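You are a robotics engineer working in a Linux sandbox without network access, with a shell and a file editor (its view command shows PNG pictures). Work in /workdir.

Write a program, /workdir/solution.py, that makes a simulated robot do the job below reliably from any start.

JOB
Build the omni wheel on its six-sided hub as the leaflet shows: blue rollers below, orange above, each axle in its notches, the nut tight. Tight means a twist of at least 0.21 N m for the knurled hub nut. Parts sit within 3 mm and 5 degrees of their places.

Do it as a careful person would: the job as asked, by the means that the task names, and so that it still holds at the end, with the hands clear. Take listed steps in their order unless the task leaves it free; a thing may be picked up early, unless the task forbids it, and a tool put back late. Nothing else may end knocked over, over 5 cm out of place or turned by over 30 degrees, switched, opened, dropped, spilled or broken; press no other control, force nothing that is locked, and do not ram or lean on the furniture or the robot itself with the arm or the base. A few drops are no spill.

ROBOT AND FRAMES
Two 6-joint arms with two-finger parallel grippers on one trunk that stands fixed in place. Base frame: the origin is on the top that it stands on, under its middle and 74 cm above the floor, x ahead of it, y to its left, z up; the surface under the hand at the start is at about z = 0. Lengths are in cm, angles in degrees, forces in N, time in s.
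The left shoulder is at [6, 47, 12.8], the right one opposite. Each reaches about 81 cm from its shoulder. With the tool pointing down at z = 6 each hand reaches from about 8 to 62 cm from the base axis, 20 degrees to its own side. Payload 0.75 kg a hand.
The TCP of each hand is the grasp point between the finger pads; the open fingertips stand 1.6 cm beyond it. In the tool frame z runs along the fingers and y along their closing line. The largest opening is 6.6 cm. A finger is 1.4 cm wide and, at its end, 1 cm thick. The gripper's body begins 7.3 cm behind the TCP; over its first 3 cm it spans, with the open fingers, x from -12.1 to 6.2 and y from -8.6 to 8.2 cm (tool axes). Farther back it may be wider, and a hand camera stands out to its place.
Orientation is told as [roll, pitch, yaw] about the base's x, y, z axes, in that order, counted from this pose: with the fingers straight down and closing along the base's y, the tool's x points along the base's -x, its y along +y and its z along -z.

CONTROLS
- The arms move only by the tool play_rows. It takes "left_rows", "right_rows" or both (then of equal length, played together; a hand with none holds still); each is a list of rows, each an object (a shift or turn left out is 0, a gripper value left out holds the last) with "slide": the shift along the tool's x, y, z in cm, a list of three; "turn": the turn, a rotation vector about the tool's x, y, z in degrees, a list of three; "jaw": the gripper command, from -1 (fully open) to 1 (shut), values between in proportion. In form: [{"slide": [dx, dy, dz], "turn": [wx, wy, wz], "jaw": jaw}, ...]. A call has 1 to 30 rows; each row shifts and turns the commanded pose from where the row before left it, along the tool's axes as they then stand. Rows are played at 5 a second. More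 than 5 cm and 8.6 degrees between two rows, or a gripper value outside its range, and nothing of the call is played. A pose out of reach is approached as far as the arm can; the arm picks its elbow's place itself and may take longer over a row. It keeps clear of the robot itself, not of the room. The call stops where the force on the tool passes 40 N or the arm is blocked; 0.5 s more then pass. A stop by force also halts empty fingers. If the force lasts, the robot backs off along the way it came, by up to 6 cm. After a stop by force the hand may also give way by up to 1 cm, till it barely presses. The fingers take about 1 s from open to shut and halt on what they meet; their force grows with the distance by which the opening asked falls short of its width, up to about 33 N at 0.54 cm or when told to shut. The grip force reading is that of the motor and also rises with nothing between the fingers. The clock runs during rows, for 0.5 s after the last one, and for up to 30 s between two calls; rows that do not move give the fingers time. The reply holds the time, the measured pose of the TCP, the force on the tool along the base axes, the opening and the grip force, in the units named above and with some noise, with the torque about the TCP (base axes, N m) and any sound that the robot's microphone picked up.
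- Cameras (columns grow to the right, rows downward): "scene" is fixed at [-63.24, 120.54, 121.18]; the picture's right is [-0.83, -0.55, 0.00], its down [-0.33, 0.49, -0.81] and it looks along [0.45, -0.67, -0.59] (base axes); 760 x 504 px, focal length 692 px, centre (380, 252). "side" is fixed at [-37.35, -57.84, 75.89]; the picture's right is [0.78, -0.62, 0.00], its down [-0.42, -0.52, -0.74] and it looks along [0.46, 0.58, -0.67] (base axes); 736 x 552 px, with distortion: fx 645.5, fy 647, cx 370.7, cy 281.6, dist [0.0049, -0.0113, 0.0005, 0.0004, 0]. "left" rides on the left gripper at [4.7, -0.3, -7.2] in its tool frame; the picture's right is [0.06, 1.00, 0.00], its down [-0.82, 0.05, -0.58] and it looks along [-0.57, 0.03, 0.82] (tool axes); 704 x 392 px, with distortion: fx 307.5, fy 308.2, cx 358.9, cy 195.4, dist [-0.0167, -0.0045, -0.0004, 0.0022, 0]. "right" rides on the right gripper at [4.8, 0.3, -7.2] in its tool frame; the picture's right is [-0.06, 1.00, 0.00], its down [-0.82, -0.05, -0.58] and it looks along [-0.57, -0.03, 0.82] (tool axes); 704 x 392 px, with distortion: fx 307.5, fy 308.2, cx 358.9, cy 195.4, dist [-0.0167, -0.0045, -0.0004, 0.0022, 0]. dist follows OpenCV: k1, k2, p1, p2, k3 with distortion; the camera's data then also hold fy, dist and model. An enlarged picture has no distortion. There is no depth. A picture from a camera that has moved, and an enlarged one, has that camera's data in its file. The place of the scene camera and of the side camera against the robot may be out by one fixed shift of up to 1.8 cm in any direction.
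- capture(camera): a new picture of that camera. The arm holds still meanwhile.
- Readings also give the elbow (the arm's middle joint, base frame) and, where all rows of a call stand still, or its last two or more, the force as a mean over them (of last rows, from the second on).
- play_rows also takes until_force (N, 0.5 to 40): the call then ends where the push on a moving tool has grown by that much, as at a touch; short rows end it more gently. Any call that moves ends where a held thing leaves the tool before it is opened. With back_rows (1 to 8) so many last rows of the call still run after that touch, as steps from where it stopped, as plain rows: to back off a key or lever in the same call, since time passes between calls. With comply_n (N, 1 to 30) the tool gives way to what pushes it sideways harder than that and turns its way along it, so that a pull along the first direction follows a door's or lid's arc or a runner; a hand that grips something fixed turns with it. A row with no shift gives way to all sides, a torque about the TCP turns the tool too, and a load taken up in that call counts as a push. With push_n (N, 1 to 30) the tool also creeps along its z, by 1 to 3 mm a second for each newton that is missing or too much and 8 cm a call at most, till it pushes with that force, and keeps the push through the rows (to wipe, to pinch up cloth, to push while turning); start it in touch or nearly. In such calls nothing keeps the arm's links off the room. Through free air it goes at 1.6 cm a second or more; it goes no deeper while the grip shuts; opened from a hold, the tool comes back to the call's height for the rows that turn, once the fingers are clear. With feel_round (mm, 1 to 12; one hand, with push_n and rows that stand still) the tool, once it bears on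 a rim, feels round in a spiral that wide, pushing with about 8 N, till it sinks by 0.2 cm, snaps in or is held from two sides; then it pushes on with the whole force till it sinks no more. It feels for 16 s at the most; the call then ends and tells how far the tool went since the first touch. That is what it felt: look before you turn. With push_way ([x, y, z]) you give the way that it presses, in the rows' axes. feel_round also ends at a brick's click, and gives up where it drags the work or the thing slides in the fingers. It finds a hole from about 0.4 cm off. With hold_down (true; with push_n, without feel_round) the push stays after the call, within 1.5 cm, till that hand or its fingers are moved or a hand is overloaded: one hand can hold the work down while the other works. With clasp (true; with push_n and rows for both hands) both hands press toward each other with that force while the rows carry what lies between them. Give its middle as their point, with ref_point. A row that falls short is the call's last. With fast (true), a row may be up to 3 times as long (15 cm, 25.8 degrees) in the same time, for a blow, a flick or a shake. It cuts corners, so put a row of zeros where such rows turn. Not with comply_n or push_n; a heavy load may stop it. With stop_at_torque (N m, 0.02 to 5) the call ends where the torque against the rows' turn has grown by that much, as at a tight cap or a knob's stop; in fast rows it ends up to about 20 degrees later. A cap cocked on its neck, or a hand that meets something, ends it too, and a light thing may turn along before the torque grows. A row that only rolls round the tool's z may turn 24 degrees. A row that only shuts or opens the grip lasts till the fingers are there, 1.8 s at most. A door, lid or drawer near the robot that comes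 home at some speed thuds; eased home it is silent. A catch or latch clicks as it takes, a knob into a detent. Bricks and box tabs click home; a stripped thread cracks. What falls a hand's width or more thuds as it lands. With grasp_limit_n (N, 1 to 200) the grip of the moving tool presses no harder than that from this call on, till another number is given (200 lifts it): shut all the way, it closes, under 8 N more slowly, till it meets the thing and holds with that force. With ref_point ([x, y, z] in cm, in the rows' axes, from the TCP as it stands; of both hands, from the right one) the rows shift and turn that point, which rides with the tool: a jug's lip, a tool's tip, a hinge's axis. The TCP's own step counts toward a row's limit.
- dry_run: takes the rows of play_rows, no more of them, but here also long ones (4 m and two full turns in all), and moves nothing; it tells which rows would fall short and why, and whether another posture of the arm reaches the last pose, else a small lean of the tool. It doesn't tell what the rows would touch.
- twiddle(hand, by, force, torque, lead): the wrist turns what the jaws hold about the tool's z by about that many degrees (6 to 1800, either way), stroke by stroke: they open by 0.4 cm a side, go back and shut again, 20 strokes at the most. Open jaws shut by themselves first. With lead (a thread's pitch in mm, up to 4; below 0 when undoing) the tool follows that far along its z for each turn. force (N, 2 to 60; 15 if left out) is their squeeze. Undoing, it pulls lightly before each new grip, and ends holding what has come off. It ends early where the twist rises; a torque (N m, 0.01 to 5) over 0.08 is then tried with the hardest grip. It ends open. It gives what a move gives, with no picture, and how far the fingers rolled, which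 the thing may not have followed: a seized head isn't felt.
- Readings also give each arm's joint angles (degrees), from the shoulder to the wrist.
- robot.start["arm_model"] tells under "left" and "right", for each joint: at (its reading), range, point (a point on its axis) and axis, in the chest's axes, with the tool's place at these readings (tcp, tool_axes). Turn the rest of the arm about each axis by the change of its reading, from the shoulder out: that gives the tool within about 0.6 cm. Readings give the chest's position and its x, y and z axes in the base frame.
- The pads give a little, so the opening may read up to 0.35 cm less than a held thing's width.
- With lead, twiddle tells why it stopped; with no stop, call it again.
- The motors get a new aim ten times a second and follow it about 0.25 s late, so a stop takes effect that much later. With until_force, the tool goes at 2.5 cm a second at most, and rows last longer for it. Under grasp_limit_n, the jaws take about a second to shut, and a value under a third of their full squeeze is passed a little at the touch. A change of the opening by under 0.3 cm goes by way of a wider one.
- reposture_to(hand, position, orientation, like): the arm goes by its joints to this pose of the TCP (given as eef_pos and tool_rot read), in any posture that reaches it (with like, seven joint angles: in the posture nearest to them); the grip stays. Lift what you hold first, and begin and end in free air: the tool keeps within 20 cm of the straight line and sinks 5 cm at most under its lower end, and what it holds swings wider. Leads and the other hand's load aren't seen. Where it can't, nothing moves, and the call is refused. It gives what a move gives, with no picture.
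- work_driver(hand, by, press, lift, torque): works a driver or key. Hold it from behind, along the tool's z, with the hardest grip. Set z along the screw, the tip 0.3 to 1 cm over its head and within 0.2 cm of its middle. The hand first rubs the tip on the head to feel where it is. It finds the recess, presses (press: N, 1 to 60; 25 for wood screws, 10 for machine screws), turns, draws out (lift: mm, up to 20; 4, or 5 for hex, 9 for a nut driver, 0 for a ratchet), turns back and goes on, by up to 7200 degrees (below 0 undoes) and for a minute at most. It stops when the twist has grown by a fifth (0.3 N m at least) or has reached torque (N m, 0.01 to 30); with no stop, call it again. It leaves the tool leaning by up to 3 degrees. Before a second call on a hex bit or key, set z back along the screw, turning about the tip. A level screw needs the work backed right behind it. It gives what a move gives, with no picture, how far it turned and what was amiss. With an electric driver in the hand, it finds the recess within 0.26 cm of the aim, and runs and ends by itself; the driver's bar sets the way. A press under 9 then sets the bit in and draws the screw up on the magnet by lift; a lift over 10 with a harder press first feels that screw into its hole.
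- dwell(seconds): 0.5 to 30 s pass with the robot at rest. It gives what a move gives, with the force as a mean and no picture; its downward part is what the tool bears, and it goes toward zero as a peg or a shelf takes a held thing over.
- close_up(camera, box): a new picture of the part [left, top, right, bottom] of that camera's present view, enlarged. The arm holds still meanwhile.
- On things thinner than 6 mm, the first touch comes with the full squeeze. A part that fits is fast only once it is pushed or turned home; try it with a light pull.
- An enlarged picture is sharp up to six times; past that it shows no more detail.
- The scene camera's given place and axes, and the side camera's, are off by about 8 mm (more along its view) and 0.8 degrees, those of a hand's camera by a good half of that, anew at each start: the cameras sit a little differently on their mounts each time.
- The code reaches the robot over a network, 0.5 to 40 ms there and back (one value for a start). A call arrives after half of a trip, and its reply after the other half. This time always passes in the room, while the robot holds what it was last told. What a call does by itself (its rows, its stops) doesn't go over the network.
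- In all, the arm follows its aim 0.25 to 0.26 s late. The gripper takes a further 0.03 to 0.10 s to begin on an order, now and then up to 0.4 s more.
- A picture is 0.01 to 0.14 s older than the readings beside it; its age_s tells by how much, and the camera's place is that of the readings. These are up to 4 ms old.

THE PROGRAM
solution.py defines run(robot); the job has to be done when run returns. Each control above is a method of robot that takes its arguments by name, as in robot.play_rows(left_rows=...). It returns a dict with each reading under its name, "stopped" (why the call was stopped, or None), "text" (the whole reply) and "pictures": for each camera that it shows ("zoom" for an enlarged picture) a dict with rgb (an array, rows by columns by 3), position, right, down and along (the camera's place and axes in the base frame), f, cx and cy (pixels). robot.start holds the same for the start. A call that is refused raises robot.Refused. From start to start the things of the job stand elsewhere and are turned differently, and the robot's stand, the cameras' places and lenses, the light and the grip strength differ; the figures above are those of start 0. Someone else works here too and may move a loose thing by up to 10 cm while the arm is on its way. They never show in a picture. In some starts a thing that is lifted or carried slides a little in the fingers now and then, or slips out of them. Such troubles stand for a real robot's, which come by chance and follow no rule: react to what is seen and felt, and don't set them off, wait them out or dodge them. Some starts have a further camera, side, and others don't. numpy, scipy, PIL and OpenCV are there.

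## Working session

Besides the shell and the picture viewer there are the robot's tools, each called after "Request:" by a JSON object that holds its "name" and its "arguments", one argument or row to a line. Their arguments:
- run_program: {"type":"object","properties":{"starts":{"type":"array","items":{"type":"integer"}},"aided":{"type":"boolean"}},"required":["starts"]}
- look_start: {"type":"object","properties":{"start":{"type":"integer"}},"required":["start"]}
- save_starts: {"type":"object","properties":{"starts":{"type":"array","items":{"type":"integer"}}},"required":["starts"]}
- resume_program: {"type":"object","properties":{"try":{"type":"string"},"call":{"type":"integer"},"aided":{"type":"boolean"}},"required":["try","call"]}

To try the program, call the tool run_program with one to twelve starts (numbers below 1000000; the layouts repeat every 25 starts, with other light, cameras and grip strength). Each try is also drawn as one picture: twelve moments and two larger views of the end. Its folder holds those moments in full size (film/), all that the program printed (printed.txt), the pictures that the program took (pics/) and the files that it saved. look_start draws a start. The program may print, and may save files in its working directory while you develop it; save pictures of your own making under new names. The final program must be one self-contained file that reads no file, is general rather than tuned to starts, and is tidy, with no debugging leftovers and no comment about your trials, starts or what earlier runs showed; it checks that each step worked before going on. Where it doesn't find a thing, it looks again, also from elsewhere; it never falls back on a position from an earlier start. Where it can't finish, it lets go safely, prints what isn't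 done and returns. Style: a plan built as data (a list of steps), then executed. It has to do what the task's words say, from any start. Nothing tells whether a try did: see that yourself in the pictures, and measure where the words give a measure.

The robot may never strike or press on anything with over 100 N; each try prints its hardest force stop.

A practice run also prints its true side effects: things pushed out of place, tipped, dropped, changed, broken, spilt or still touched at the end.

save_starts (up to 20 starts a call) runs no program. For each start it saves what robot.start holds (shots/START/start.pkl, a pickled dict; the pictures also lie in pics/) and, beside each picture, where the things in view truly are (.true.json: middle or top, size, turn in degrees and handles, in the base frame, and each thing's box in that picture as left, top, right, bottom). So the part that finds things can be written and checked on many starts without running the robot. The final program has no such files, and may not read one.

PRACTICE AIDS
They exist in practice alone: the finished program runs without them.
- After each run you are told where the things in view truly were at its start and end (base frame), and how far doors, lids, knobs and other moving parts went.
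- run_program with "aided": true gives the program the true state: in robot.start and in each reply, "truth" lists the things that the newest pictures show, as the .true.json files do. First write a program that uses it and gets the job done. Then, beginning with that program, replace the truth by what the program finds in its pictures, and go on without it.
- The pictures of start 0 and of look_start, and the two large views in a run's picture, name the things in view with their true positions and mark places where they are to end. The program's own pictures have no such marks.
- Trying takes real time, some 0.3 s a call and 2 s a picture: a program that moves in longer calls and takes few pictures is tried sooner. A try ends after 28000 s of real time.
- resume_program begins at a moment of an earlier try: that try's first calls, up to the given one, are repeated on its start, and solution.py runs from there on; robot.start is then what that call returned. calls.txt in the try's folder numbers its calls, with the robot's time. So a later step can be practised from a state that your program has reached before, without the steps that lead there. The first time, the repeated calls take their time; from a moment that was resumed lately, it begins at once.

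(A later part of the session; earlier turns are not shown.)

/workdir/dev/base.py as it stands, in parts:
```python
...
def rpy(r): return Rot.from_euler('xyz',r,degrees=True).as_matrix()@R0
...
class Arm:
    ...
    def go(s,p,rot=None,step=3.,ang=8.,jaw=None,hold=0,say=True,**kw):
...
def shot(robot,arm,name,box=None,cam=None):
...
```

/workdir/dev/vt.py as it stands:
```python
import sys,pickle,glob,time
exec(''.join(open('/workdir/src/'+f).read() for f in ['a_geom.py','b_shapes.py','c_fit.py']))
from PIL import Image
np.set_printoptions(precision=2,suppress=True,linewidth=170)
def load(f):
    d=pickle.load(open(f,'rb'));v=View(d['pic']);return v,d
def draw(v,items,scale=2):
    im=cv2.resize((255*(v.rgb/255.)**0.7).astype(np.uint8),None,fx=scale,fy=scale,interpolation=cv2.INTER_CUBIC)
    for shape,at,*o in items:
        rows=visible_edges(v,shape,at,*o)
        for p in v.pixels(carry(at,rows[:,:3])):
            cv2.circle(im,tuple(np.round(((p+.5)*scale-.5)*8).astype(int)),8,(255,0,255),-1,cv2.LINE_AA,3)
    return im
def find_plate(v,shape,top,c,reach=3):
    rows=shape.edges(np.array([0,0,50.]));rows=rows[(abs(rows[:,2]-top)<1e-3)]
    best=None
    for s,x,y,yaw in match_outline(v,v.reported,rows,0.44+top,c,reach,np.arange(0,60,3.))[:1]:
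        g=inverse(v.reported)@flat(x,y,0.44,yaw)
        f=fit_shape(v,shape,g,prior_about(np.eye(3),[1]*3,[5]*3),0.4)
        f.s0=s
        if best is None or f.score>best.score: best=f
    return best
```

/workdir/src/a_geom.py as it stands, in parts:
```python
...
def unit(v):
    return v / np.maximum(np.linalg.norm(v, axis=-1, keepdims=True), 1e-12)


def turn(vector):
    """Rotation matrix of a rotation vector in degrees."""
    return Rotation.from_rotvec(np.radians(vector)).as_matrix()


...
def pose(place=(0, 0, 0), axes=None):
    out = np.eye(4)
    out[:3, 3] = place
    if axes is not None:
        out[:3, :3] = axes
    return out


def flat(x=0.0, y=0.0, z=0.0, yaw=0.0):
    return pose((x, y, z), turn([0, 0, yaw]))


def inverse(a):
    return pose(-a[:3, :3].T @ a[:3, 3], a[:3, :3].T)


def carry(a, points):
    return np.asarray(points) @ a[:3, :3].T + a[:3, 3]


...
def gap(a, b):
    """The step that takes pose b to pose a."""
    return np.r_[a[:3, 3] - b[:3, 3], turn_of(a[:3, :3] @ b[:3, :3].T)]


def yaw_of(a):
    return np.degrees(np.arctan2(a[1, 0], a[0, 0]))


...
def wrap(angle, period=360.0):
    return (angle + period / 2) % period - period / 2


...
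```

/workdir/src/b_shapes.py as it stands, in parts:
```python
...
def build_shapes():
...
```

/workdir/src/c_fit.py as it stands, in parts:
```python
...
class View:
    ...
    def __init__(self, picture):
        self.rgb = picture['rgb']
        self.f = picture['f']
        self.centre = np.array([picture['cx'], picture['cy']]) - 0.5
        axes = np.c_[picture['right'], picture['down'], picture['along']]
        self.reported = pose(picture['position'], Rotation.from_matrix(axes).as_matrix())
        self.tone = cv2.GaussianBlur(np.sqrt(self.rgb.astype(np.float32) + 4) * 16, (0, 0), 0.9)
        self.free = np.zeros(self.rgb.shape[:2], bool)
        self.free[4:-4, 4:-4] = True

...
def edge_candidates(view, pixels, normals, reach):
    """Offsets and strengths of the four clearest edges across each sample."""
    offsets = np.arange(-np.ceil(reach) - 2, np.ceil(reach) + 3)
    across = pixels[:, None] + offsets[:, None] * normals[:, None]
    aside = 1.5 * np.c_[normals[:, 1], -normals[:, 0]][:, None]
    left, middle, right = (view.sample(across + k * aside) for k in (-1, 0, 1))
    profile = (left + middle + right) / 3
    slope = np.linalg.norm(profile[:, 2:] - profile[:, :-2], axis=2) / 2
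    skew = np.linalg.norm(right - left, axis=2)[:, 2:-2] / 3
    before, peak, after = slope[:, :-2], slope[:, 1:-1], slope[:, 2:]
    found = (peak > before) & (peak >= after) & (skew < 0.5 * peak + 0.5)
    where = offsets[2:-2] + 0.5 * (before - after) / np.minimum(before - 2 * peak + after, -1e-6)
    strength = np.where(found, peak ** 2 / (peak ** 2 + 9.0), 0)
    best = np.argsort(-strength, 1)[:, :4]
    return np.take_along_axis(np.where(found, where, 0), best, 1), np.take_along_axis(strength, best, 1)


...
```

View /workdir/v/a.png

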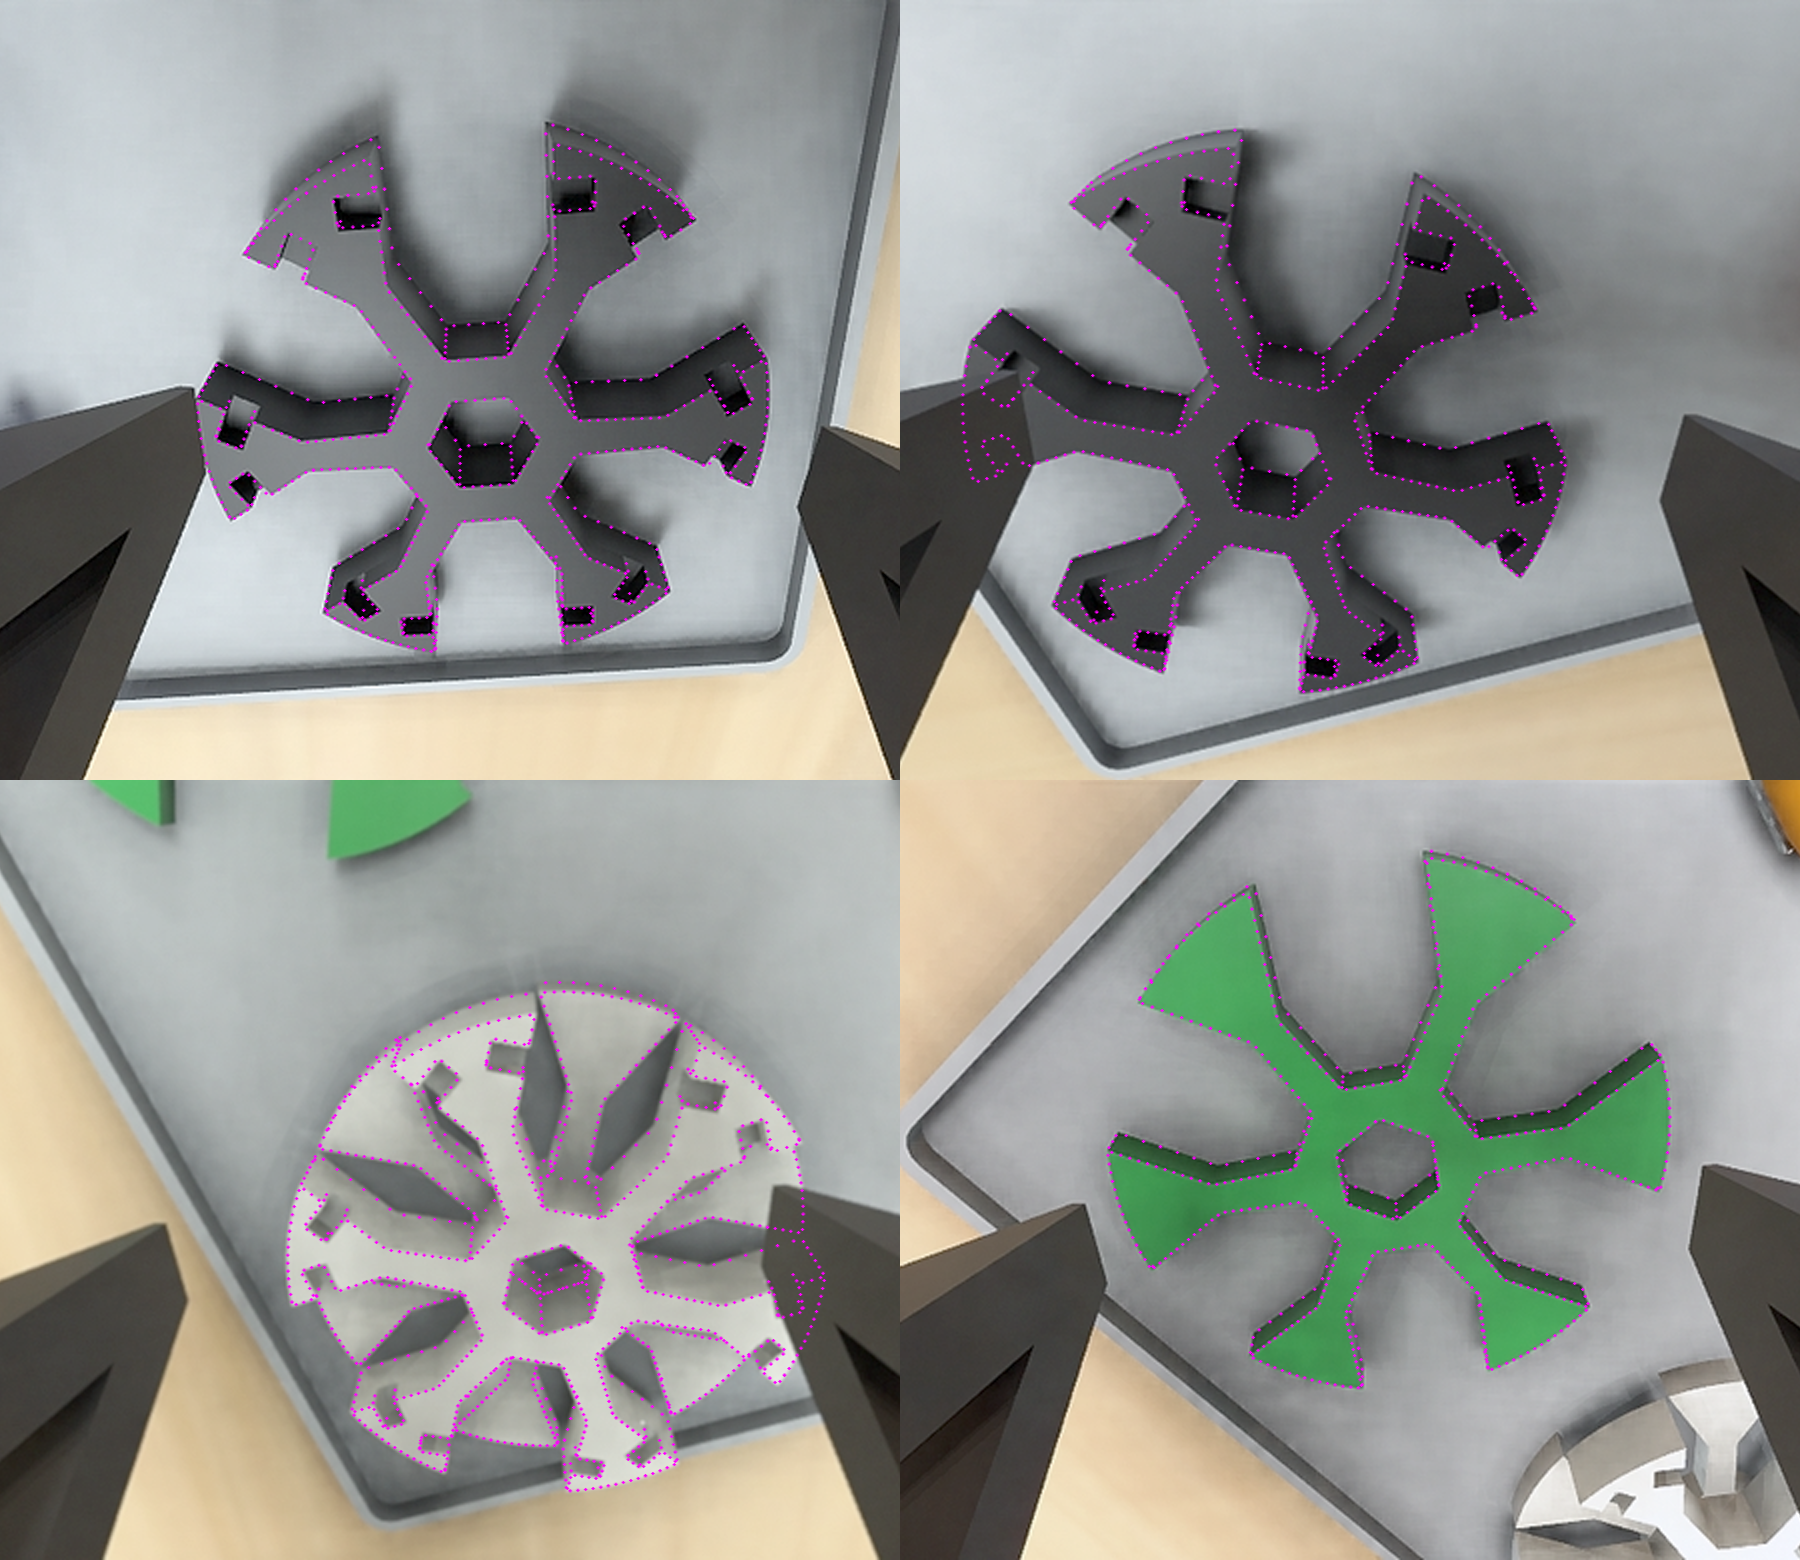

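```bash
cd /workdir; python3 - <<'E'
s=open('src/c_fit.py').read()
s=s.replace("cv2.GaussianBlur(np.sqrt(self.rgb.astype(np.float32) + 4) * 16, (0, 0), 0.9)","cv2.GaussianBlur(self.rgb.astype(np.float32), (0, 0), 0.9)")
s=s.replace("strength = np.where(found, peak ** 2 / (peak ** 2 + 9.0), 0)","faint = 1.6 + profile[:, 2:-2].mean(2) / 70\n    strength = np.where(found, peak ** 2 / (peak ** 2 + faint ** 2), 0)")
open('src/c_fit.py','w').write(s)
E
cat > dev/t2.py <<'E'
from vt import *
S=build_shapes()
out={}
for run,c,cm in [('006_start2',(20.2,17.3,-81),(15.4,-16.8,-76)),('006_start3',(18.2,21.8,-83),(16.5,-14.5,-82))]:
  for f in sorted(glob.glob(f'/workdir/runs/{run}/[AM]*.pkl')):
    v,d=load(f);left='/A' in f;cc=c if left else cm
    r=find_plate(v,S['lower carrier' if left else 'middle carrier'],1.6 if left else 2.42,cc[:2]);w=v.reported@r.at
    yaw=yaw_of(w);ty=yaw+wrap(cc[2]-yaw,60)
    true=flat(cc[0],cc[1],.44,ty)@inverse(r.at)
    rd=d['read'];s='left' if left else 'right'
    tool=pose(rd[s+'_eef_pos'],Rotation.from_euler('xyz',rd[s+'_tool_rot'],degrees=True).as_matrix()@np.diag([-1,1,-1]))
    tt=true@inverse(v.reported)@tool
    q=np.array(rd[s+'_joint angles'])
    print(f[-7:-4],'%.2f'%r.score,tool[:3,3],'cam',gap(true,v.reported),'tcp',gap(tt,tool)[:3],q[[0,1,3,4,5,6]])
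    out[f]=dict(true=true,rep=v.reported,tool=tool,q=q,at=r.at)
pickle.dump(out,open('t2.pkl','wb'))
E
cd dev; python3 t2.py
```

```text
A00 0.85 [20.39 20.23  8.96] cam [-0.57 -0.23  0.19 -1.99  0.15  1.38] tcp [-0.47 -0.46  0.36] [ 62.3  -3.9 122.1  -1.1  61.6 -27.1]
A01 0.84 [21.51 20.3   8.63] cam [-0.44 -0.04  0.16 -1.85  0.27  1.4 ] tcp [-0.37 -0.32  0.31] [ 60.6  -2.2 121.   -1.3  61.9 -58.6]
A02 0.85 [22.65 19.16  8.71] cam [-0.27  0.    0.25 -1.4   0.18  1.41] tcp [-0.23 -0.27  0.33] [ 59.7   0.5 117.5  -1.   62.7 -89.9]
A03 0.86 [23.34 17.42  8.57] cam [ 0.   -0.05  0.31 -1.14  0.05  1.33] tcp [-0.01 -0.3   0.31] [  60.2    3.8  113.5   -1.2   63.5 -128.6]
A04 0.82 [22.82 18.75  8.52] cam [-0.27 -0.    0.25 -1.42  0.15  1.42] tcp [-0.22 -0.28  0.33] [ 59.8   1.4 116.8  -1.2  62.5 -90.4]
A05 0.82 [20.68 20.59  8.58] cam [-0.54 -0.21  0.16 -2.04  0.23  1.25] tcp [-0.46 -0.46  0.33] [ 61.5  -3.5 122.5  -1.   61.5 -28.1]
A06 0.87 [18.71 19.92  8.66] cam [-0.56 -0.48  0.17 -2.27 -0.03  1.37] tcp [-0.47 -0.68  0.31] [ 65.6  -3.8 122.8  -1.2  61.9  16.1]
A07 0.87 [17.56 18.44  8.61] cam [-0.43 -0.66  0.31 -2.22 -0.29  1.34] tcp [-0.38 -0.81  0.36] [ 68.5  -2.3 121.1  -0.9  61.9  58.8]
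A08 0.87 [18.47 19.59  8.67] cam [-0.58 -0.5   0.17 -2.24 -0.09  1.39] tcp [-0.49 -0.7   0.31] [ 66.1  -3.4 122.3  -0.9  62.   16.7]
A09 0.86 [20.34 20.52  8.68] cam [-0.57 -0.23  0.16 -1.99  0.15  1.42] tcp [-0.47 -0.46  0.33] [ 62.2  -3.6 122.5  -1.   61.8 -27.3]
A10 0.80 [21.24 20.77  8.56] cam [-0.51 -0.24  0.15 -2.02  0.21  1.39] tcp [-0.42 -0.49  0.32] [ 60.5  -3.  122.   -1.   61.9 -29.1]
A11 0.76 [22.2  20.63  8.59] cam [-0.52 -0.19  0.16 -2.03  0.07  1.45] tcp [-0.41 -0.43  0.34] [ 59.   -2.  120.8  -1.   62.  -30.5]
A12 0.76 [21.73 20.42  8.59] cam [-0.55 -0.25  0.14 -2.07  0.1   1.44] tcp [-0.44 -0.49  0.31] [ 59.9  -2.  120.8  -1.   62.2 -29.5]
A13 0.83 [20.64 20.33  8.48] cam [-0.56 -0.24  0.16 -2.01  0.16  1.39] tcp [-0.47 -0.48  0.33] [ 61.8  -2.7 121.8  -1.   61.9 -27.7]
A14 0.86 [19.74 20.37  8.52] cam [-0.6  -0.23  0.18 -1.93  0.08  1.39] tcp [-0.49 -0.46  0.35] [ 63.3  -3.6 122.7  -1.   61.8 -26.1]
A15 0.85 [20.25 20.67  8.57] cam [-0.56 -0.22  0.15 -2.04  0.1   1.42] tcp [-0.45 -0.46  0.32] [ 62.2  -3.6 122.7  -1.   61.8 -27.3]
A16 0.85 [20.37 21.32  8.61] cam [-0.55 -0.23  0.14 -2.03  0.17  1.41] tcp [-0.45 -0.47  0.31] [ 61.4  -4.6 123.8  -1.   61.7 -28.1]
A17 0.86 [20.31 22.29  8.7 ] cam [-0.54 -0.2   0.15 -2.02  0.12  1.37] tcp [-0.44 -0.44  0.32] [ 60.6  -6.3 125.4  -1.   61.7 -29. ]
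A18 0.85 [20.29 20.98  8.6 ] cam [-0.58 -0.2   0.12 -2.08  0.1   1.43] tcp [-0.47 -0.45  0.29] [ 61.8  -4.1 123.2  -1.   61.8 -27.7]
A19 0.85 [20.3 20.   8.6] cam [-0.57 -0.25  0.17 -2.03  0.09  1.38] tcp [-0.47 -0.49  0.34] [ 62.7  -2.6 121.4  -1.   62.1 -26.8]
A20 0.85 [20.31 20.32  8.64] cam [-0.58 -0.24  0.19 -2.01  0.08  1.41] tcp [-0.47 -0.48  0.36] [ 62.4  -3.1 122.   -1.   62.  -27.2]
A21 0.85 [20.08 20.8  10.23] cam [-0.58 -0.2   0.2  -1.97  0.06  1.43] tcp [-0.47 -0.44  0.36] [ 62.4  -5.  120.8  -1.   66.  -27.2]
A22 0.85 [20.39 20.21  9.3 ] cam [-0.59 -0.23  0.19 -2.02  0.14  1.4 ] tcp [-0.48 -0.47  0.36] [ 62.4  -4.1 121.7  -1.   62.4 -27.2]
A23 0.82 [20.4  20.15  7.18] cam [-0.58 -0.25  0.15 -1.98  0.17  1.4 ] tcp [-0.48 -0.48  0.32] [ 62.3  -1.9 123.7  -1.   58.1 -27.2]
A24 0.86 [20.15 20.74  8.19] cam [-0.57 -0.22  0.15 -2.02  0.1   1.4 ] tcp [-0.46 -0.47  0.32] [ 62.3  -3.  122.9  -1.1  61.8 -27.2]
A25 0.79 [20.57 20.36  8.56] cam [-0.59 -0.22  0.12 -2.25  0.41  1.18] tcp [-0.54 -0.47  0.3 ] [ 66.8  -4.9 124.6  -9.8  58.3 -18.3]
A26 0.85 [20.16 20.79  8.59] cam [-0.57 -0.18  0.15 -2.06  0.05  1.46] tcp [-0.45 -0.43  0.33] [ 62.4  -4.2 123.3  -1.4  61.4 -27.2]
A27 0.81 [20.18 20.68  8.66] cam [-0.54 -0.21  0.18 -1.78 -0.04  1.55] tcp [-0.4  -0.45  0.33] [ 58.   -1.3 120.1   6.   66.2 -34.9]
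A28 0.84 [20.58 20.41  8.61] cam [-0.55 -0.22  0.17 -2.02  0.16  1.4 ] tcp [-0.45 -0.46  0.34] [ 61.9  -3.  121.9  -1.1  62.  -27.9]
A29 0.86 [20.42 20.87  8.74] cam [-0.6  -0.23  0.13 -2.03  0.01  1.38] tcp [-0.51 -0.49  0.27] [ 64.1   0.3 118.2  -4.8  69.4 -23.8]
A30 0.86 [20.29 20.29  8.73] cam [-0.57 -0.21  0.17 -2.03  0.11  1.4 ] tcp [-0.46 -0.45  0.34] [ 62.7  -3.4 122.1  -1.5  61.9 -27. ]
A31 0.84 [20.21 20.39  8.69] cam [-0.55 -0.22  0.15 -2.05  0.22  1.42] tcp [-0.43 -0.44  0.36] [ 59.8  -7.7 127.4   3.9  54.1 -32.6]
A32 0.86 [20.23 20.87  8.66] cam [-0.58 -0.2   0.14 -2.03  0.11  1.4 ] tcp [-0.48 -0.44  0.32] [ 62.   -4.2 123.2  -1.   61.7 -27.4]
M00 0.77 [ 15.81 -19.85   9.99] cam [ 0.04 -0.46  0.56 -1.52 -0.99 -2.65] tcp [ 0.38 -0.68  0.44] [ 70.6  -7.5 123.9  -0.7  63.6 -19. ]
M01 0.80 [ 16.89 -19.84   9.77] cam [ 0.21 -0.61  0.61 -1.78 -0.95 -2.69] tcp [ 0.52 -0.75  0.45] [ 68.6  -6.1 122.9  -0.8  64.  -50.9]
M02 0.80 [ 18.24 -18.29   9.67] cam [ 0.55 -0.57  0.57 -1.9  -0.98 -2.67] tcp [ 0.75 -0.62  0.44] [ 67.3  -2.6 119.1  -0.7  64.2 -92.2]
M03 0.78 [ 15.93 -19.95   9.65] cam [ 0.05 -0.46  0.57 -1.52 -0.99 -2.63] tcp [ 0.38 -0.68  0.46] [ 70.3  -6.7 123.9  -0.8  63.7 -19.6]
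M04 0.79 [ 13.82 -19.29   9.66] cam [-0.11 -0.16  0.44 -1.28 -1.26 -2.61] tcp [ 0.19 -0.48  0.45] [ 74.7  -6.9 124.   -0.8  63.5  25.1]
M05 0.77 [ 12.9  -17.97   9.77] cam [-0.07  0.14  0.31 -1.14 -1.61 -2.59] tcp [ 0.14 -0.22  0.44] [ 77.   -5.  121.7  -0.6  64.1  67. ]
M06 0.79 [ 15.43 -20.03   9.72] cam [ 0.04 -0.46  0.54 -1.48 -1.06 -2.64] tcp [ 0.38 -0.68  0.44] [ 71.2  -7.3 124.3  -0.8  63.7 -18.5]
A00 0.83 [18.54 24.94  8.81] cam [ 0.83  0.47 -0.03  1.12  0.43 -2.38] tcp [ 0.59  0.6  -0.12] [ 61.1 -12.8 131.9  -1.1  60.9 -28.3]
A01 0.83 [19.67 24.73  8.61] cam [ 0.68  0.26 -0.13  0.95  0.82 -2.43] tcp [ 0.42  0.47 -0.17] [ 59.1 -10.9 130.5  -1.1  60.9 -60.2]
A02 0.79 [20.76 23.68  8.72] cam [ 0.45  0.13 -0.13  1.06  0.97 -2.41] tcp [ 0.24  0.44 -0.1 ] [ 58.3  -8.3 127.5  -1.1  61.2 -91.2]
A03 0.81 [21.26 21.81  8.71] cam [ 0.11  0.2  -0.26  1.28  1.27 -2.4 ] tcp [-0.    0.56 -0.13] [  59.5   -4.9  123.8   -1.1   61.6 -129.5]
A04 0.81 [21.08 23.36  8.7 ] cam [ 0.43  0.09 -0.16  0.99  1.04 -2.71] tcp [ 0.2   0.41 -0.12] [ 58.1  -7.3 126.5  -1.1  61.4 -91.5]
A05 0.82 [18.54 24.99  8.65] cam [ 0.83  0.49 -0.03  1.09  0.42 -2.48] tcp [ 0.59  0.62 -0.11] [ 61.1 -12.4 131.9  -1.2  61.  -28.3]
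A06 0.83 [16.48 24.12  8.59] cam [ 0.88  0.83 -0.02  1.41  0.17 -2.39] tcp [ 0.73  0.87 -0.11] [ 66.2 -12.5 132.1  -1.2  61.2  16.7]
A07 0.80 [15.45 22.78  8.6 ] cam [ 0.62  1.13 -0.07  1.74  0.04 -2.72] tcp [ 0.61  1.12 -0.08] [ 69.4 -10.9 130.5  -0.9  61.2  59.4]
A08 0.85 [16.43 24.14  8.74] cam [ 0.83  0.75 -0.    1.45  0.1  -2.08] tcp [ 0.7   0.82 -0.09] [ 66.3 -12.7 131.9  -1.2  61.5  16.8]
A09 0.84 [18.23 25.11  8.72] cam [ 0.8   0.48 -0.05  1.15  0.44 -2.29] tcp [ 0.57  0.62 -0.14] [ 61.7 -12.9 132.2  -1.3  61.3 -27.6]
A10 0.81 [19.12 25.05  8.75] cam [ 0.83  0.45 -0.03  1.1   0.51 -2.37] tcp [ 0.59  0.58 -0.12] [ 60.  -12.  131.3  -1.3  61.3 -29.3]
A11 0.78 [20.03 25.11  8.71] cam [ 0.82  0.46 -0.04  1.08  0.62 -2.36] tcp [ 0.56  0.59 -0.12] [ 58.2 -11.2 130.5  -1.3  61.3 -31.2]
A12 0.78 [19.66 24.94  8.77] cam [ 0.81  0.48 -0.04  1.06  0.48 -2.34] tcp [ 0.58  0.6  -0.13] [ 59.1 -11.4 130.6  -1.3  61.3 -30.3]
A13 0.84 [18.55 24.92  8.69] cam [ 0.8   0.48 -0.04  1.12  0.42 -2.38] tcp [ 0.56  0.61 -0.13] [ 61.2 -12.2 131.6  -1.3  61.3 -28.1]
A14 0.83 [17.65 24.9   8.65] cam [ 0.83  0.47 -0.03  1.19  0.43 -2.38] tcp [ 0.6   0.61 -0.12] [ 63.1 -12.9 132.4  -1.3  61.3 -26.3]
A15 0.83 [18.26 25.21  8.68] cam [ 0.8   0.47 -0.04  1.16  0.42 -2.39] tcp [ 0.57  0.6  -0.13] [ 61.5 -12.9 132.3  -1.3  61.2 -27.7]
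A16 0.83 [18.45 25.93  8.69] cam [ 0.84  0.49 -0.06  1.13  0.51 -2.37] tcp [ 0.59  0.62 -0.15] [ 60.3 -14.  133.3  -1.3  61.2 -29. ]
A17 0.83 [18.45 26.83  8.7 ] cam [ 0.81  0.47 -0.09  1.01  0.5  -2.37] tcp [ 0.57  0.59 -0.16] [ 59.3 -15.6 134.8  -1.3  61.3 -30.1]
A18 0.83 [18.34 25.41  8.62] cam [ 0.83  0.47 -0.04  1.14  0.46 -2.37] tcp [ 0.59  0.6  -0.13] [ 61.2 -13.1 132.6  -1.3  61.2 -28.2]
A19 0.81 [18.45 24.36  8.66] cam [ 0.79  0.49 -0.02  1.05  0.32 -2.36] tcp [ 0.57  0.61 -0.1 ] [ 62.1 -11.3 130.8  -1.3  61.2 -27.3]
A20 0.83 [18.38 24.77  8.74] cam [ 0.81  0.47 -0.04  1.1   0.37 -2.35] tcp [ 0.58  0.6  -0.12] [ 61.8 -12.2 131.5  -1.3  61.3 -27.6]
A21 0.82 [18.19 25.18 10.49] cam [ 0.82  0.47  0.    1.18  0.4  -2.36] tcp [ 0.6   0.61 -0.09] [ 61.8 -14.3 129.7  -1.3  65.9 -27.6]
A22 0.83 [18.37 24.82  9.23] cam [ 0.79  0.49  0.01  1.14  0.34 -2.35] tcp [ 0.57  0.63 -0.08] [ 61.8 -13.2 131.4  -1.3  61.8 -27.6]
A23 0.83 [18.35 24.84  7.2 ] cam [ 0.82  0.48 -0.04  1.09  0.4  -2.38] tcp [ 0.58  0.6  -0.13] [ 61.8 -11.  133.7  -1.3  57.2 -27.5]
A24 0.83 [18.12 25.24  8.5 ] cam [ 0.82  0.49 -0.06  1.07  0.41 -2.36] tcp [ 0.59  0.62 -0.14] [ 61.8 -12.5 132.4  -1.3  61.4 -27.5]
A25 0.82 [18.39 24.92  8.86] cam [ 0.9   0.52  0.04  1.49  0.24 -2.16] tcp [ 0.71  0.66 -0.07] [ 67.2 -14.4 133.8  -9.6  58.9 -18. ]
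A26 0.83 [18.14 25.2   8.77] cam [ 0.83  0.49 -0.05  1.17  0.41 -2.39] tcp [ 0.6   0.63 -0.14] [ 62.1 -13.4 132.6  -1.7  61.1 -27.4]
A27 0.79 [18.12 25.25  8.74] cam [ 0.71  0.44 -0.06  0.79  0.51 -2.44] tcp [ 0.46  0.57 -0.11] [ 56.5 -10.4 130.1   6.1  65.3 -36.5]
A28 0.83 [18.45 24.99  8.77] cam [ 0.83  0.48 -0.01  1.05  0.63 -2.49] tcp [ 0.56  0.61 -0.09] [ 61.  -12.4 131.7  -0.8  61.5 -28.7]
A29 0.82 [18.34 25.21  8.78] cam [ 0.79  0.59 -0.03  0.91  0.44 -2.25] tcp [ 0.6   0.7  -0.08] [ 64.   -8.3 127.9  -4.7  68.1 -24. ]
A30 0.83 [18.35 24.93  8.71] cam [ 0.78  0.48 -0.02  1.26  0.42 -2.27] tcp [ 0.56  0.63 -0.12] [ 61.7 -12.5 131.8  -1.4  61.3 -27.7]
A31 0.82 [18.34 24.94  8.74] cam [ 0.79  0.43 -0.09  1.01  0.34 -2.5 ] tcp [ 0.52  0.54 -0.19] [ 58.2 -17.  136.3   4.   54.6 -34. ]
A32 0.83 [18.33 25.3   8.75] cam [ 0.81  0.5  -0.06  1.08  0.4  -2.36] tcp [ 0.58  0.63 -0.14] [ 61.3 -13.5 132.7  -1.3  60.9 -28. ]
M00 0.84 [ 17.01 -18.07   9.61] cam [ 0.04 -0.27  0.31  1.93  0.7   1.84] tcp [-0.19 -0.03  0.46] [ 69.6  -2.8 119.5  -0.7  64.3 -20. ]
M01 0.82 [ 17.92 -17.63   9.62] cam [ 0.13 -0.12  0.27  1.9   0.98  1.82] tcp [-0.12  0.04  0.44] [ 68.4  -1.6 118.   -0.9  64.4 -51.1]
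M02 0.84 [ 19.21 -16.05   9.67] cam [0.07 0.17 0.35 1.48 1.16 1.76] tcp [-0.12  0.22  0.48] [ 67.3   1.8 113.8  -0.9  65.2 -92.1]
M03 0.84 [ 16.97 -17.63   9.69] cam [ 0.06 -0.28  0.3   1.97  0.71  1.87] tcp [-0.18 -0.03  0.46] [ 70.   -2.4 118.8  -0.9  64.2 -19.8]
M04 0.84 [ 14.86 -16.91   9.67] cam [-0.2  -0.41  0.38  1.82  0.36  1.88] tcp [-0.36 -0.08  0.47] [ 74.2  -2.4 118.9  -1.1  64.1  24.7]
M05 0.85 [ 13.75 -15.68   9.56] cam [-0.46 -0.39  0.48  1.53  0.21  1.89] tcp [-0.5  -0.04  0.48] [ 76.6  -0.4 116.7  -0.9  64.8  67. ]
M06 0.83 [ 16.63 -17.43   9.74] cam [ 0.03 -0.25  0.29  1.94  0.74  1.78] tcp [-0.21 -0.01  0.45] [ 70.8  -2.2 118.5  -1.   64.5 -18.6]
```

```bash
cd /workdir; cat > dev/kin.py <<'E'
J=[0,1,3,4,5,6]
class Kin:
    def __init__(s,start,side):
        m=start['arm_model'][side];c=np.array(start['chest position'])
        s.at=np.array(m['at'])[J];s.pt=np.array(m['point'])[J]+c;s.ax=unit(np.array(m['axis'])[J])
        s.home=pose(np.array(m['tcp'])+c,Rotation.from_matrix(np.array(m['tool_axes']).T).as_matrix())
    def fk(s,q,jac=False):
        T=np.eye(4);A=[];P=[]
        for p,a,d in zip(s.pt,s.ax,q-s.at):
            A.append(T[:3,:3]@a);P.append(carry(T,p));R=turn(a*d);T=T@pose(p-R@p,R)
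        T=T@s.home
        if not jac: return T
        A=np.array(A);P=np.array(P)
        return T,np.vstack([np.radians(np.cross(A,T[:3,3]-P)).T,A.T])
    def ik(s,T,q):
        q=np.array(q,float)
        for _ in range(30):
            F,Jm=s.fk(q,True);e=gap(T,F)
            if abs(e).max()<1e-4: break
            d=np.linalg.solve(Jm,e);q+=d*min(1,20/abs(d).max())
        return q
E
cat > dev/e3.py <<'E'
def run(robot):
    L=Arm(robot,'left');Rr=Arm(robot,'right');K=Kin(robot.start,'left')
    T={t['name']:np.array(t['centre']) for t in robot.start['truth']}
    h=T['six-sided hub']
    L.go([30,40,25],[0,0,-30],say=False)
    L.go([14.5,22,20],[0,0,-90],say=False)
    for tgt,yaw in [([13,0,3],-90),([11,0,3],-90),([9,0,3],-90),([13,0,3],180),([11,0,3],180),([9,0,3],180),([11,4,3],-120),([5,34,2.5],-90),([1,33,2.5],-90),([7,34,2.5],-80)]:
        rows=[{'slide':(L.cR.T@(np.array(tgt)-L.cp)).tolist(),'turn':np.degrees(Rot.from_matrix(L.cR.T@rpy([0,0,yaw])).as_rotvec()).tolist()}]
        print(tgt,yaw,robot.dry_run(left_rows=rows)['text'])
    L.go([h[0],h[1]+4,14],[0,0,-90],say=False)
    q0=K.ik(pose(L.cp,L.cR),L.q[J])
    log=[]
    def qgo(q,hold=0):
        t=K.fk(q);r=L.go(t[:3,3],t[:3,:3],hold=hold,say=False);m=K.ik(pose(L.p,L.R),L.q[J])
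        print('c',q-q0,'m',m-q0,'lag',q-m,'F',r['left_wrist_force'])
    qgo(q0)
    for k in list(range(1,8))+list(range(6,-8,-1))+list(range(-6,4)):
        qgo(q0+0.3*k)
    for k in range(4): qgo(q0+0.9,hold=4)
    qgo(q0-3);qgo(q0-3);qgo(q0-3,hold=9);qgo(q0-3,hold=9)
    qgo(q0+1);qgo(q0+1);qgo(q0+1,hold=9);qgo(q0+1,hold=9)
    L.go([h[0],h[1]+8,16],[0,0,-90],say=False)
    for k,j in enumerate([-1,-0.33,0.33,0.85]):
        L.go(L.cp,jaw=j,hold=3);shot(robot,L,'F%d'%k,[0,0,704,392]);shot(robot,L,'Fz%d'%k,[200,110,520,288])
    L.go(L.cp,jaw=0.33,hold=3)
    Rr.go([15,-25,20],[0,0,90],say=False)
    Rr.go([h[0],h[1]-14,18],[30,0,90],say=False)
    Rr.go(Rr.cp,Rot.from_rotvec([np.radians(50),0,0]).as_matrix()@rpy([0,0,90]))
    shot(robot,Rr,'X0',[0,0,704,392]);shot(robot,Rr,'X0z',[200,60,520,238])
    L.go(L.cp,[0,0,-180]);shot(robot,Rr,'X1',[0,0,704,392]);shot(robot,Rr,'X1z',[200,60,520,238])
    L.go(L.cp,[0,0,-90])
    Rr.go([15,-25,20],[0,0,90],say=False)
    L.go([h[0]-.5,h[1]-.5,12],jaw=-1);L.go([h[0]-.5,h[1]-.5,4.5],step=1.5)
    L.go(L.cp,jaw=1,hold=3);shot(robot,L,'G0',[0,0,704,392])
    L.go(L.cp+[0,0,1.5],step=.5,hold=2);shot(robot,L,'G1',[0,0,704,392]);print([t for t in L.r['truth'] if 'hub' in t['name']])
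    L.go(L.cp-[0,0,1.5],step=.5,hold=2);L.go(L.cp,[0,0,-150]);L.go(L.cp+[-6,3,0],step=1)
    L.go(L.cp,jaw=-1,hold=3);L.go(L.cp+[0,0,9])
E
cat src/a_geom.py dev/kin.py dev/base.py dev/e3.py > solution.py
```

```text
(no output)
```

Request:
{"name": "run_program", "arguments": {
  "starts": [3],
  "aided": true
}}

```text
start 3: the program ran to its end; ended at 92 s after 92 calls; force stops 0; side effects: none; picture: runs/007_start3/film.png
truly, at the start (base frame, cm): six-sided hub middle [17.4, -1.0, 3.5], turned -77.0 degrees; lower carrier middle [18.2, 21.8, 1.2], turned -83.0 degrees; middle carrier middle [16.5, -14.5, 1.6], turned -82.0 degrees; star cover middle [18.3, -27.0, 0.8], turned -82.0 degrees; blue roller middle [3.1, 32.8, 1.5], turned -83.0 degrees; blue roller middle [4.0, 25.9, 1.5], turned -83.0 degrees; blue roller middle [4.9, 18.9, 1.5], turned -83.0 degrees; blue roller middle [7.9, 33.4, 1.5], turned -83.0 degrees; blue roller middle [8.8, 26.5, 1.5], turned -83.0 degrees; blue roller middle [9.7, 19.5, 1.5], turned -83.0 degrees; orange roller middle [3.0, -15.8, 1.5], turned -82.0 degrees; orange roller middle [4.0, -22.7, 1.5], turned -82.0 degrees; orange roller middle [5.0, -29.6, 1.5], turned -82.0 degrees; orange roller middle [7.7, -15.1, 1.5], turned -82.0 degrees; orange roller middle [8.7, -22.0, 1.5], turned -82.0 degrees; orange roller middle [9.7, -29.0, 1.5], turned -82.0 degrees
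truly, at the end (base frame, cm): six-sided hub middle [12.5, 2.0, 3.5], turned -122.0 degrees; lower carrier middle [18.2, 21.8, 1.2], turned -83.0 degrees; middle carrier middle [16.5, -14.5, 1.6], turned -82.0 degrees; star cover middle [18.3, -27.0, 0.8], turned -82.0 degrees; blue roller middle [3.1, 32.8, 1.5], turned -83.0 degrees; blue roller middle [4.0, 25.9, 1.5], turned -83.0 degrees; blue roller middle [4.9, 18.9, 1.5], turned -83.0 degrees; blue roller middle [7.9, 33.4, 1.5], turned -83.0 degrees; blue roller middle [8.8, 26.5, 1.5], turned -83.0 degrees; blue roller middle [9.7, 19.5, 1.5], turned -83.0 degrees; orange roller middle [3.0, -15.8, 1.5], turned -82.0 degrees; orange roller middle [4.0, -22.7, 1.5], turned -82.0 degrees; orange roller middle [5.0, -29.6, 1.5], turned -82.0 degrees; orange roller middle [7.7, -15.1, 1.5], turned -82.0 degrees; orange roller middle [8.7, -22.0, 1.5], turned -82.0 degrees; orange roller middle [9.7, -29.0, 1.5], turned -82.0 degrees
e [] 60.7 1.5s
right cmd [ 17.4 -15.   18. ] [  0. -50.  90.] err [ 0.29 -0.03 -0.31] [-1.2  -0.4   0.14] F [2.8, 2.4, 0.7] w 6.59 q [ 55.5 -24.5   0.  137.5  49.3  34.1 -68.8] None [] 67.4 2.0s
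shot X0 2.4s (390, 704, 3) 289.5
shot X0z 2.1s (390, 704, 3) 669.3
left cmd [17.4  7.  16. ] [   0.    0. -180.] err [ 0.08 -0.01 -1.03] [ 1.6  -0.6   0.11] F [0.8, -4.4, -0.4] w 2.19 q [  74.5   13.2    0.    87.8   -1.    80.4 -105.3] None [] 70.9 2.5s
shot X1 1.6s (390, 704, 3) 289.5
shot X1z 1.1s (390, 704, 3) 669.3
left cmd [17.4  7.  16. ] [  0.   0. -90.] err [ 0.06  0.15 -1.02] [ 1.9  -0.61 -0.41] F [1.0, -1.7, -1.3] w 2.19 q [ 74.5  13.1   0.   87.9  -1.1  80.7 -15.8] None [] 74.2 2.6s
left cmd [16.9 -1.5 12. ] [  0.   0. -90.] err [ 0.39  0.42 -0.81] [ 1.3  -0.9  -0.31] F [-1.6, 5.5, -2.2] w 6.59 q [ 77.3  29.9   0.   69.   -1.2  82.1 -12.9] None [] 77.5 1.9s
left cmd [16.9 -1.5  4.5] [  0.   0. -90.] err [ 0.44  0.21 -0.27] [ 0.7  -1.   -0.21] F [1.0, 0.1, 2.3] w 6.59 q [ 77.3  33.6   0.   76.4  -1.2  70.4 -12.6] None [] 79.0 1.2s
left cmd [16.9 -1.5  4.5] [  0.   0. -90.] err [ 0.3   0.26 -0.38] [ 0.8  -0.9  -0.31] F [0.5, 1.8, 2.8] w 1.71 q [ 77.4  33.7   0.   76.5  -1.1  70.5 -12.6] None [] 80.9 2.4s
shot G0 1.3s (390, 704, 3) 289.5
left cmd [16.9 -1.5  6. ] [  0.   0. -90.] err [ 0.21  0.73 -1.53] [ 2.5  -0.6  -0.21] F [-1.9, 4.2, -3.4] w 1.69 q [ 77.4  33.7   0.   75.9  -1.2  72.8 -12.6] None [] 82.6 2.4s
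shot G1 1.7s (390, 704, 3) 289.5
[{'name': 'six-sided hub', 'centre': [17.6, -0.5, 3.8], 'size': [5.8, 5.8, 6.9], 'yaw': -76.0, 'tilt': 1, 'foot_top_z': [0.3, 7.3]}]
left cmd [16.9 -1.5  4.5] [  0.   0. -90.] err [ 0.3   0.33 -0.38] [ 1.2  -0.9  -0.31] F [0.9, 0.6, 6.1] w 1.69 q [ 77.4  33.8   0.   76.3  -1.2  70.9 -12.6] None [] 84.4 1.9s
left cmd [16.9 -1.5  4.5] [   0.    0. -150.] err [ 1.07  0.35 -0.35] [ 0.73 -1.43  1.1 ] F [2.0, -0.1, 3.7] w 1.56 q [ 76.7  33.7   0.   76.5  -1.7  70.2 -71.6] None [] 86.6 2.7s
left cmd [10.9  1.5  4.5] [   0.    0. -150.] err [ 1.31 -0.07 -0.37] [ 0.41 -1.5   0.79] F [3.6, -6.0, 5.1] w 1.56 q [ 82.9  27.    0.   88.2  -1.7  65.  -65.6] None [] 88.5 2.3s
left cmd [10.9  1.5  4.5] [   0.    0. -150.] err [ 0.36  0.21 -0.68] [ 0.87 -1.11 -0.1 ] F [0.3, -0.6, -0.6] w 6.52 q [ 83.9  26.9   0.   88.9  -1.4  65.  -65.6] None [] 90.4 2.3s
left cmd [10.9  1.5 13.5] [   0.    0. -150.] err [ 0.34  0.61 -1.73] [ 2.57 -1.05  0.23] F [0.2, -0.5, -2.9] w 6.52 q [ 83.9  22.1   0.   80.7  -1.4  79.7 -65.6] None [] 91.6 1.1s
```

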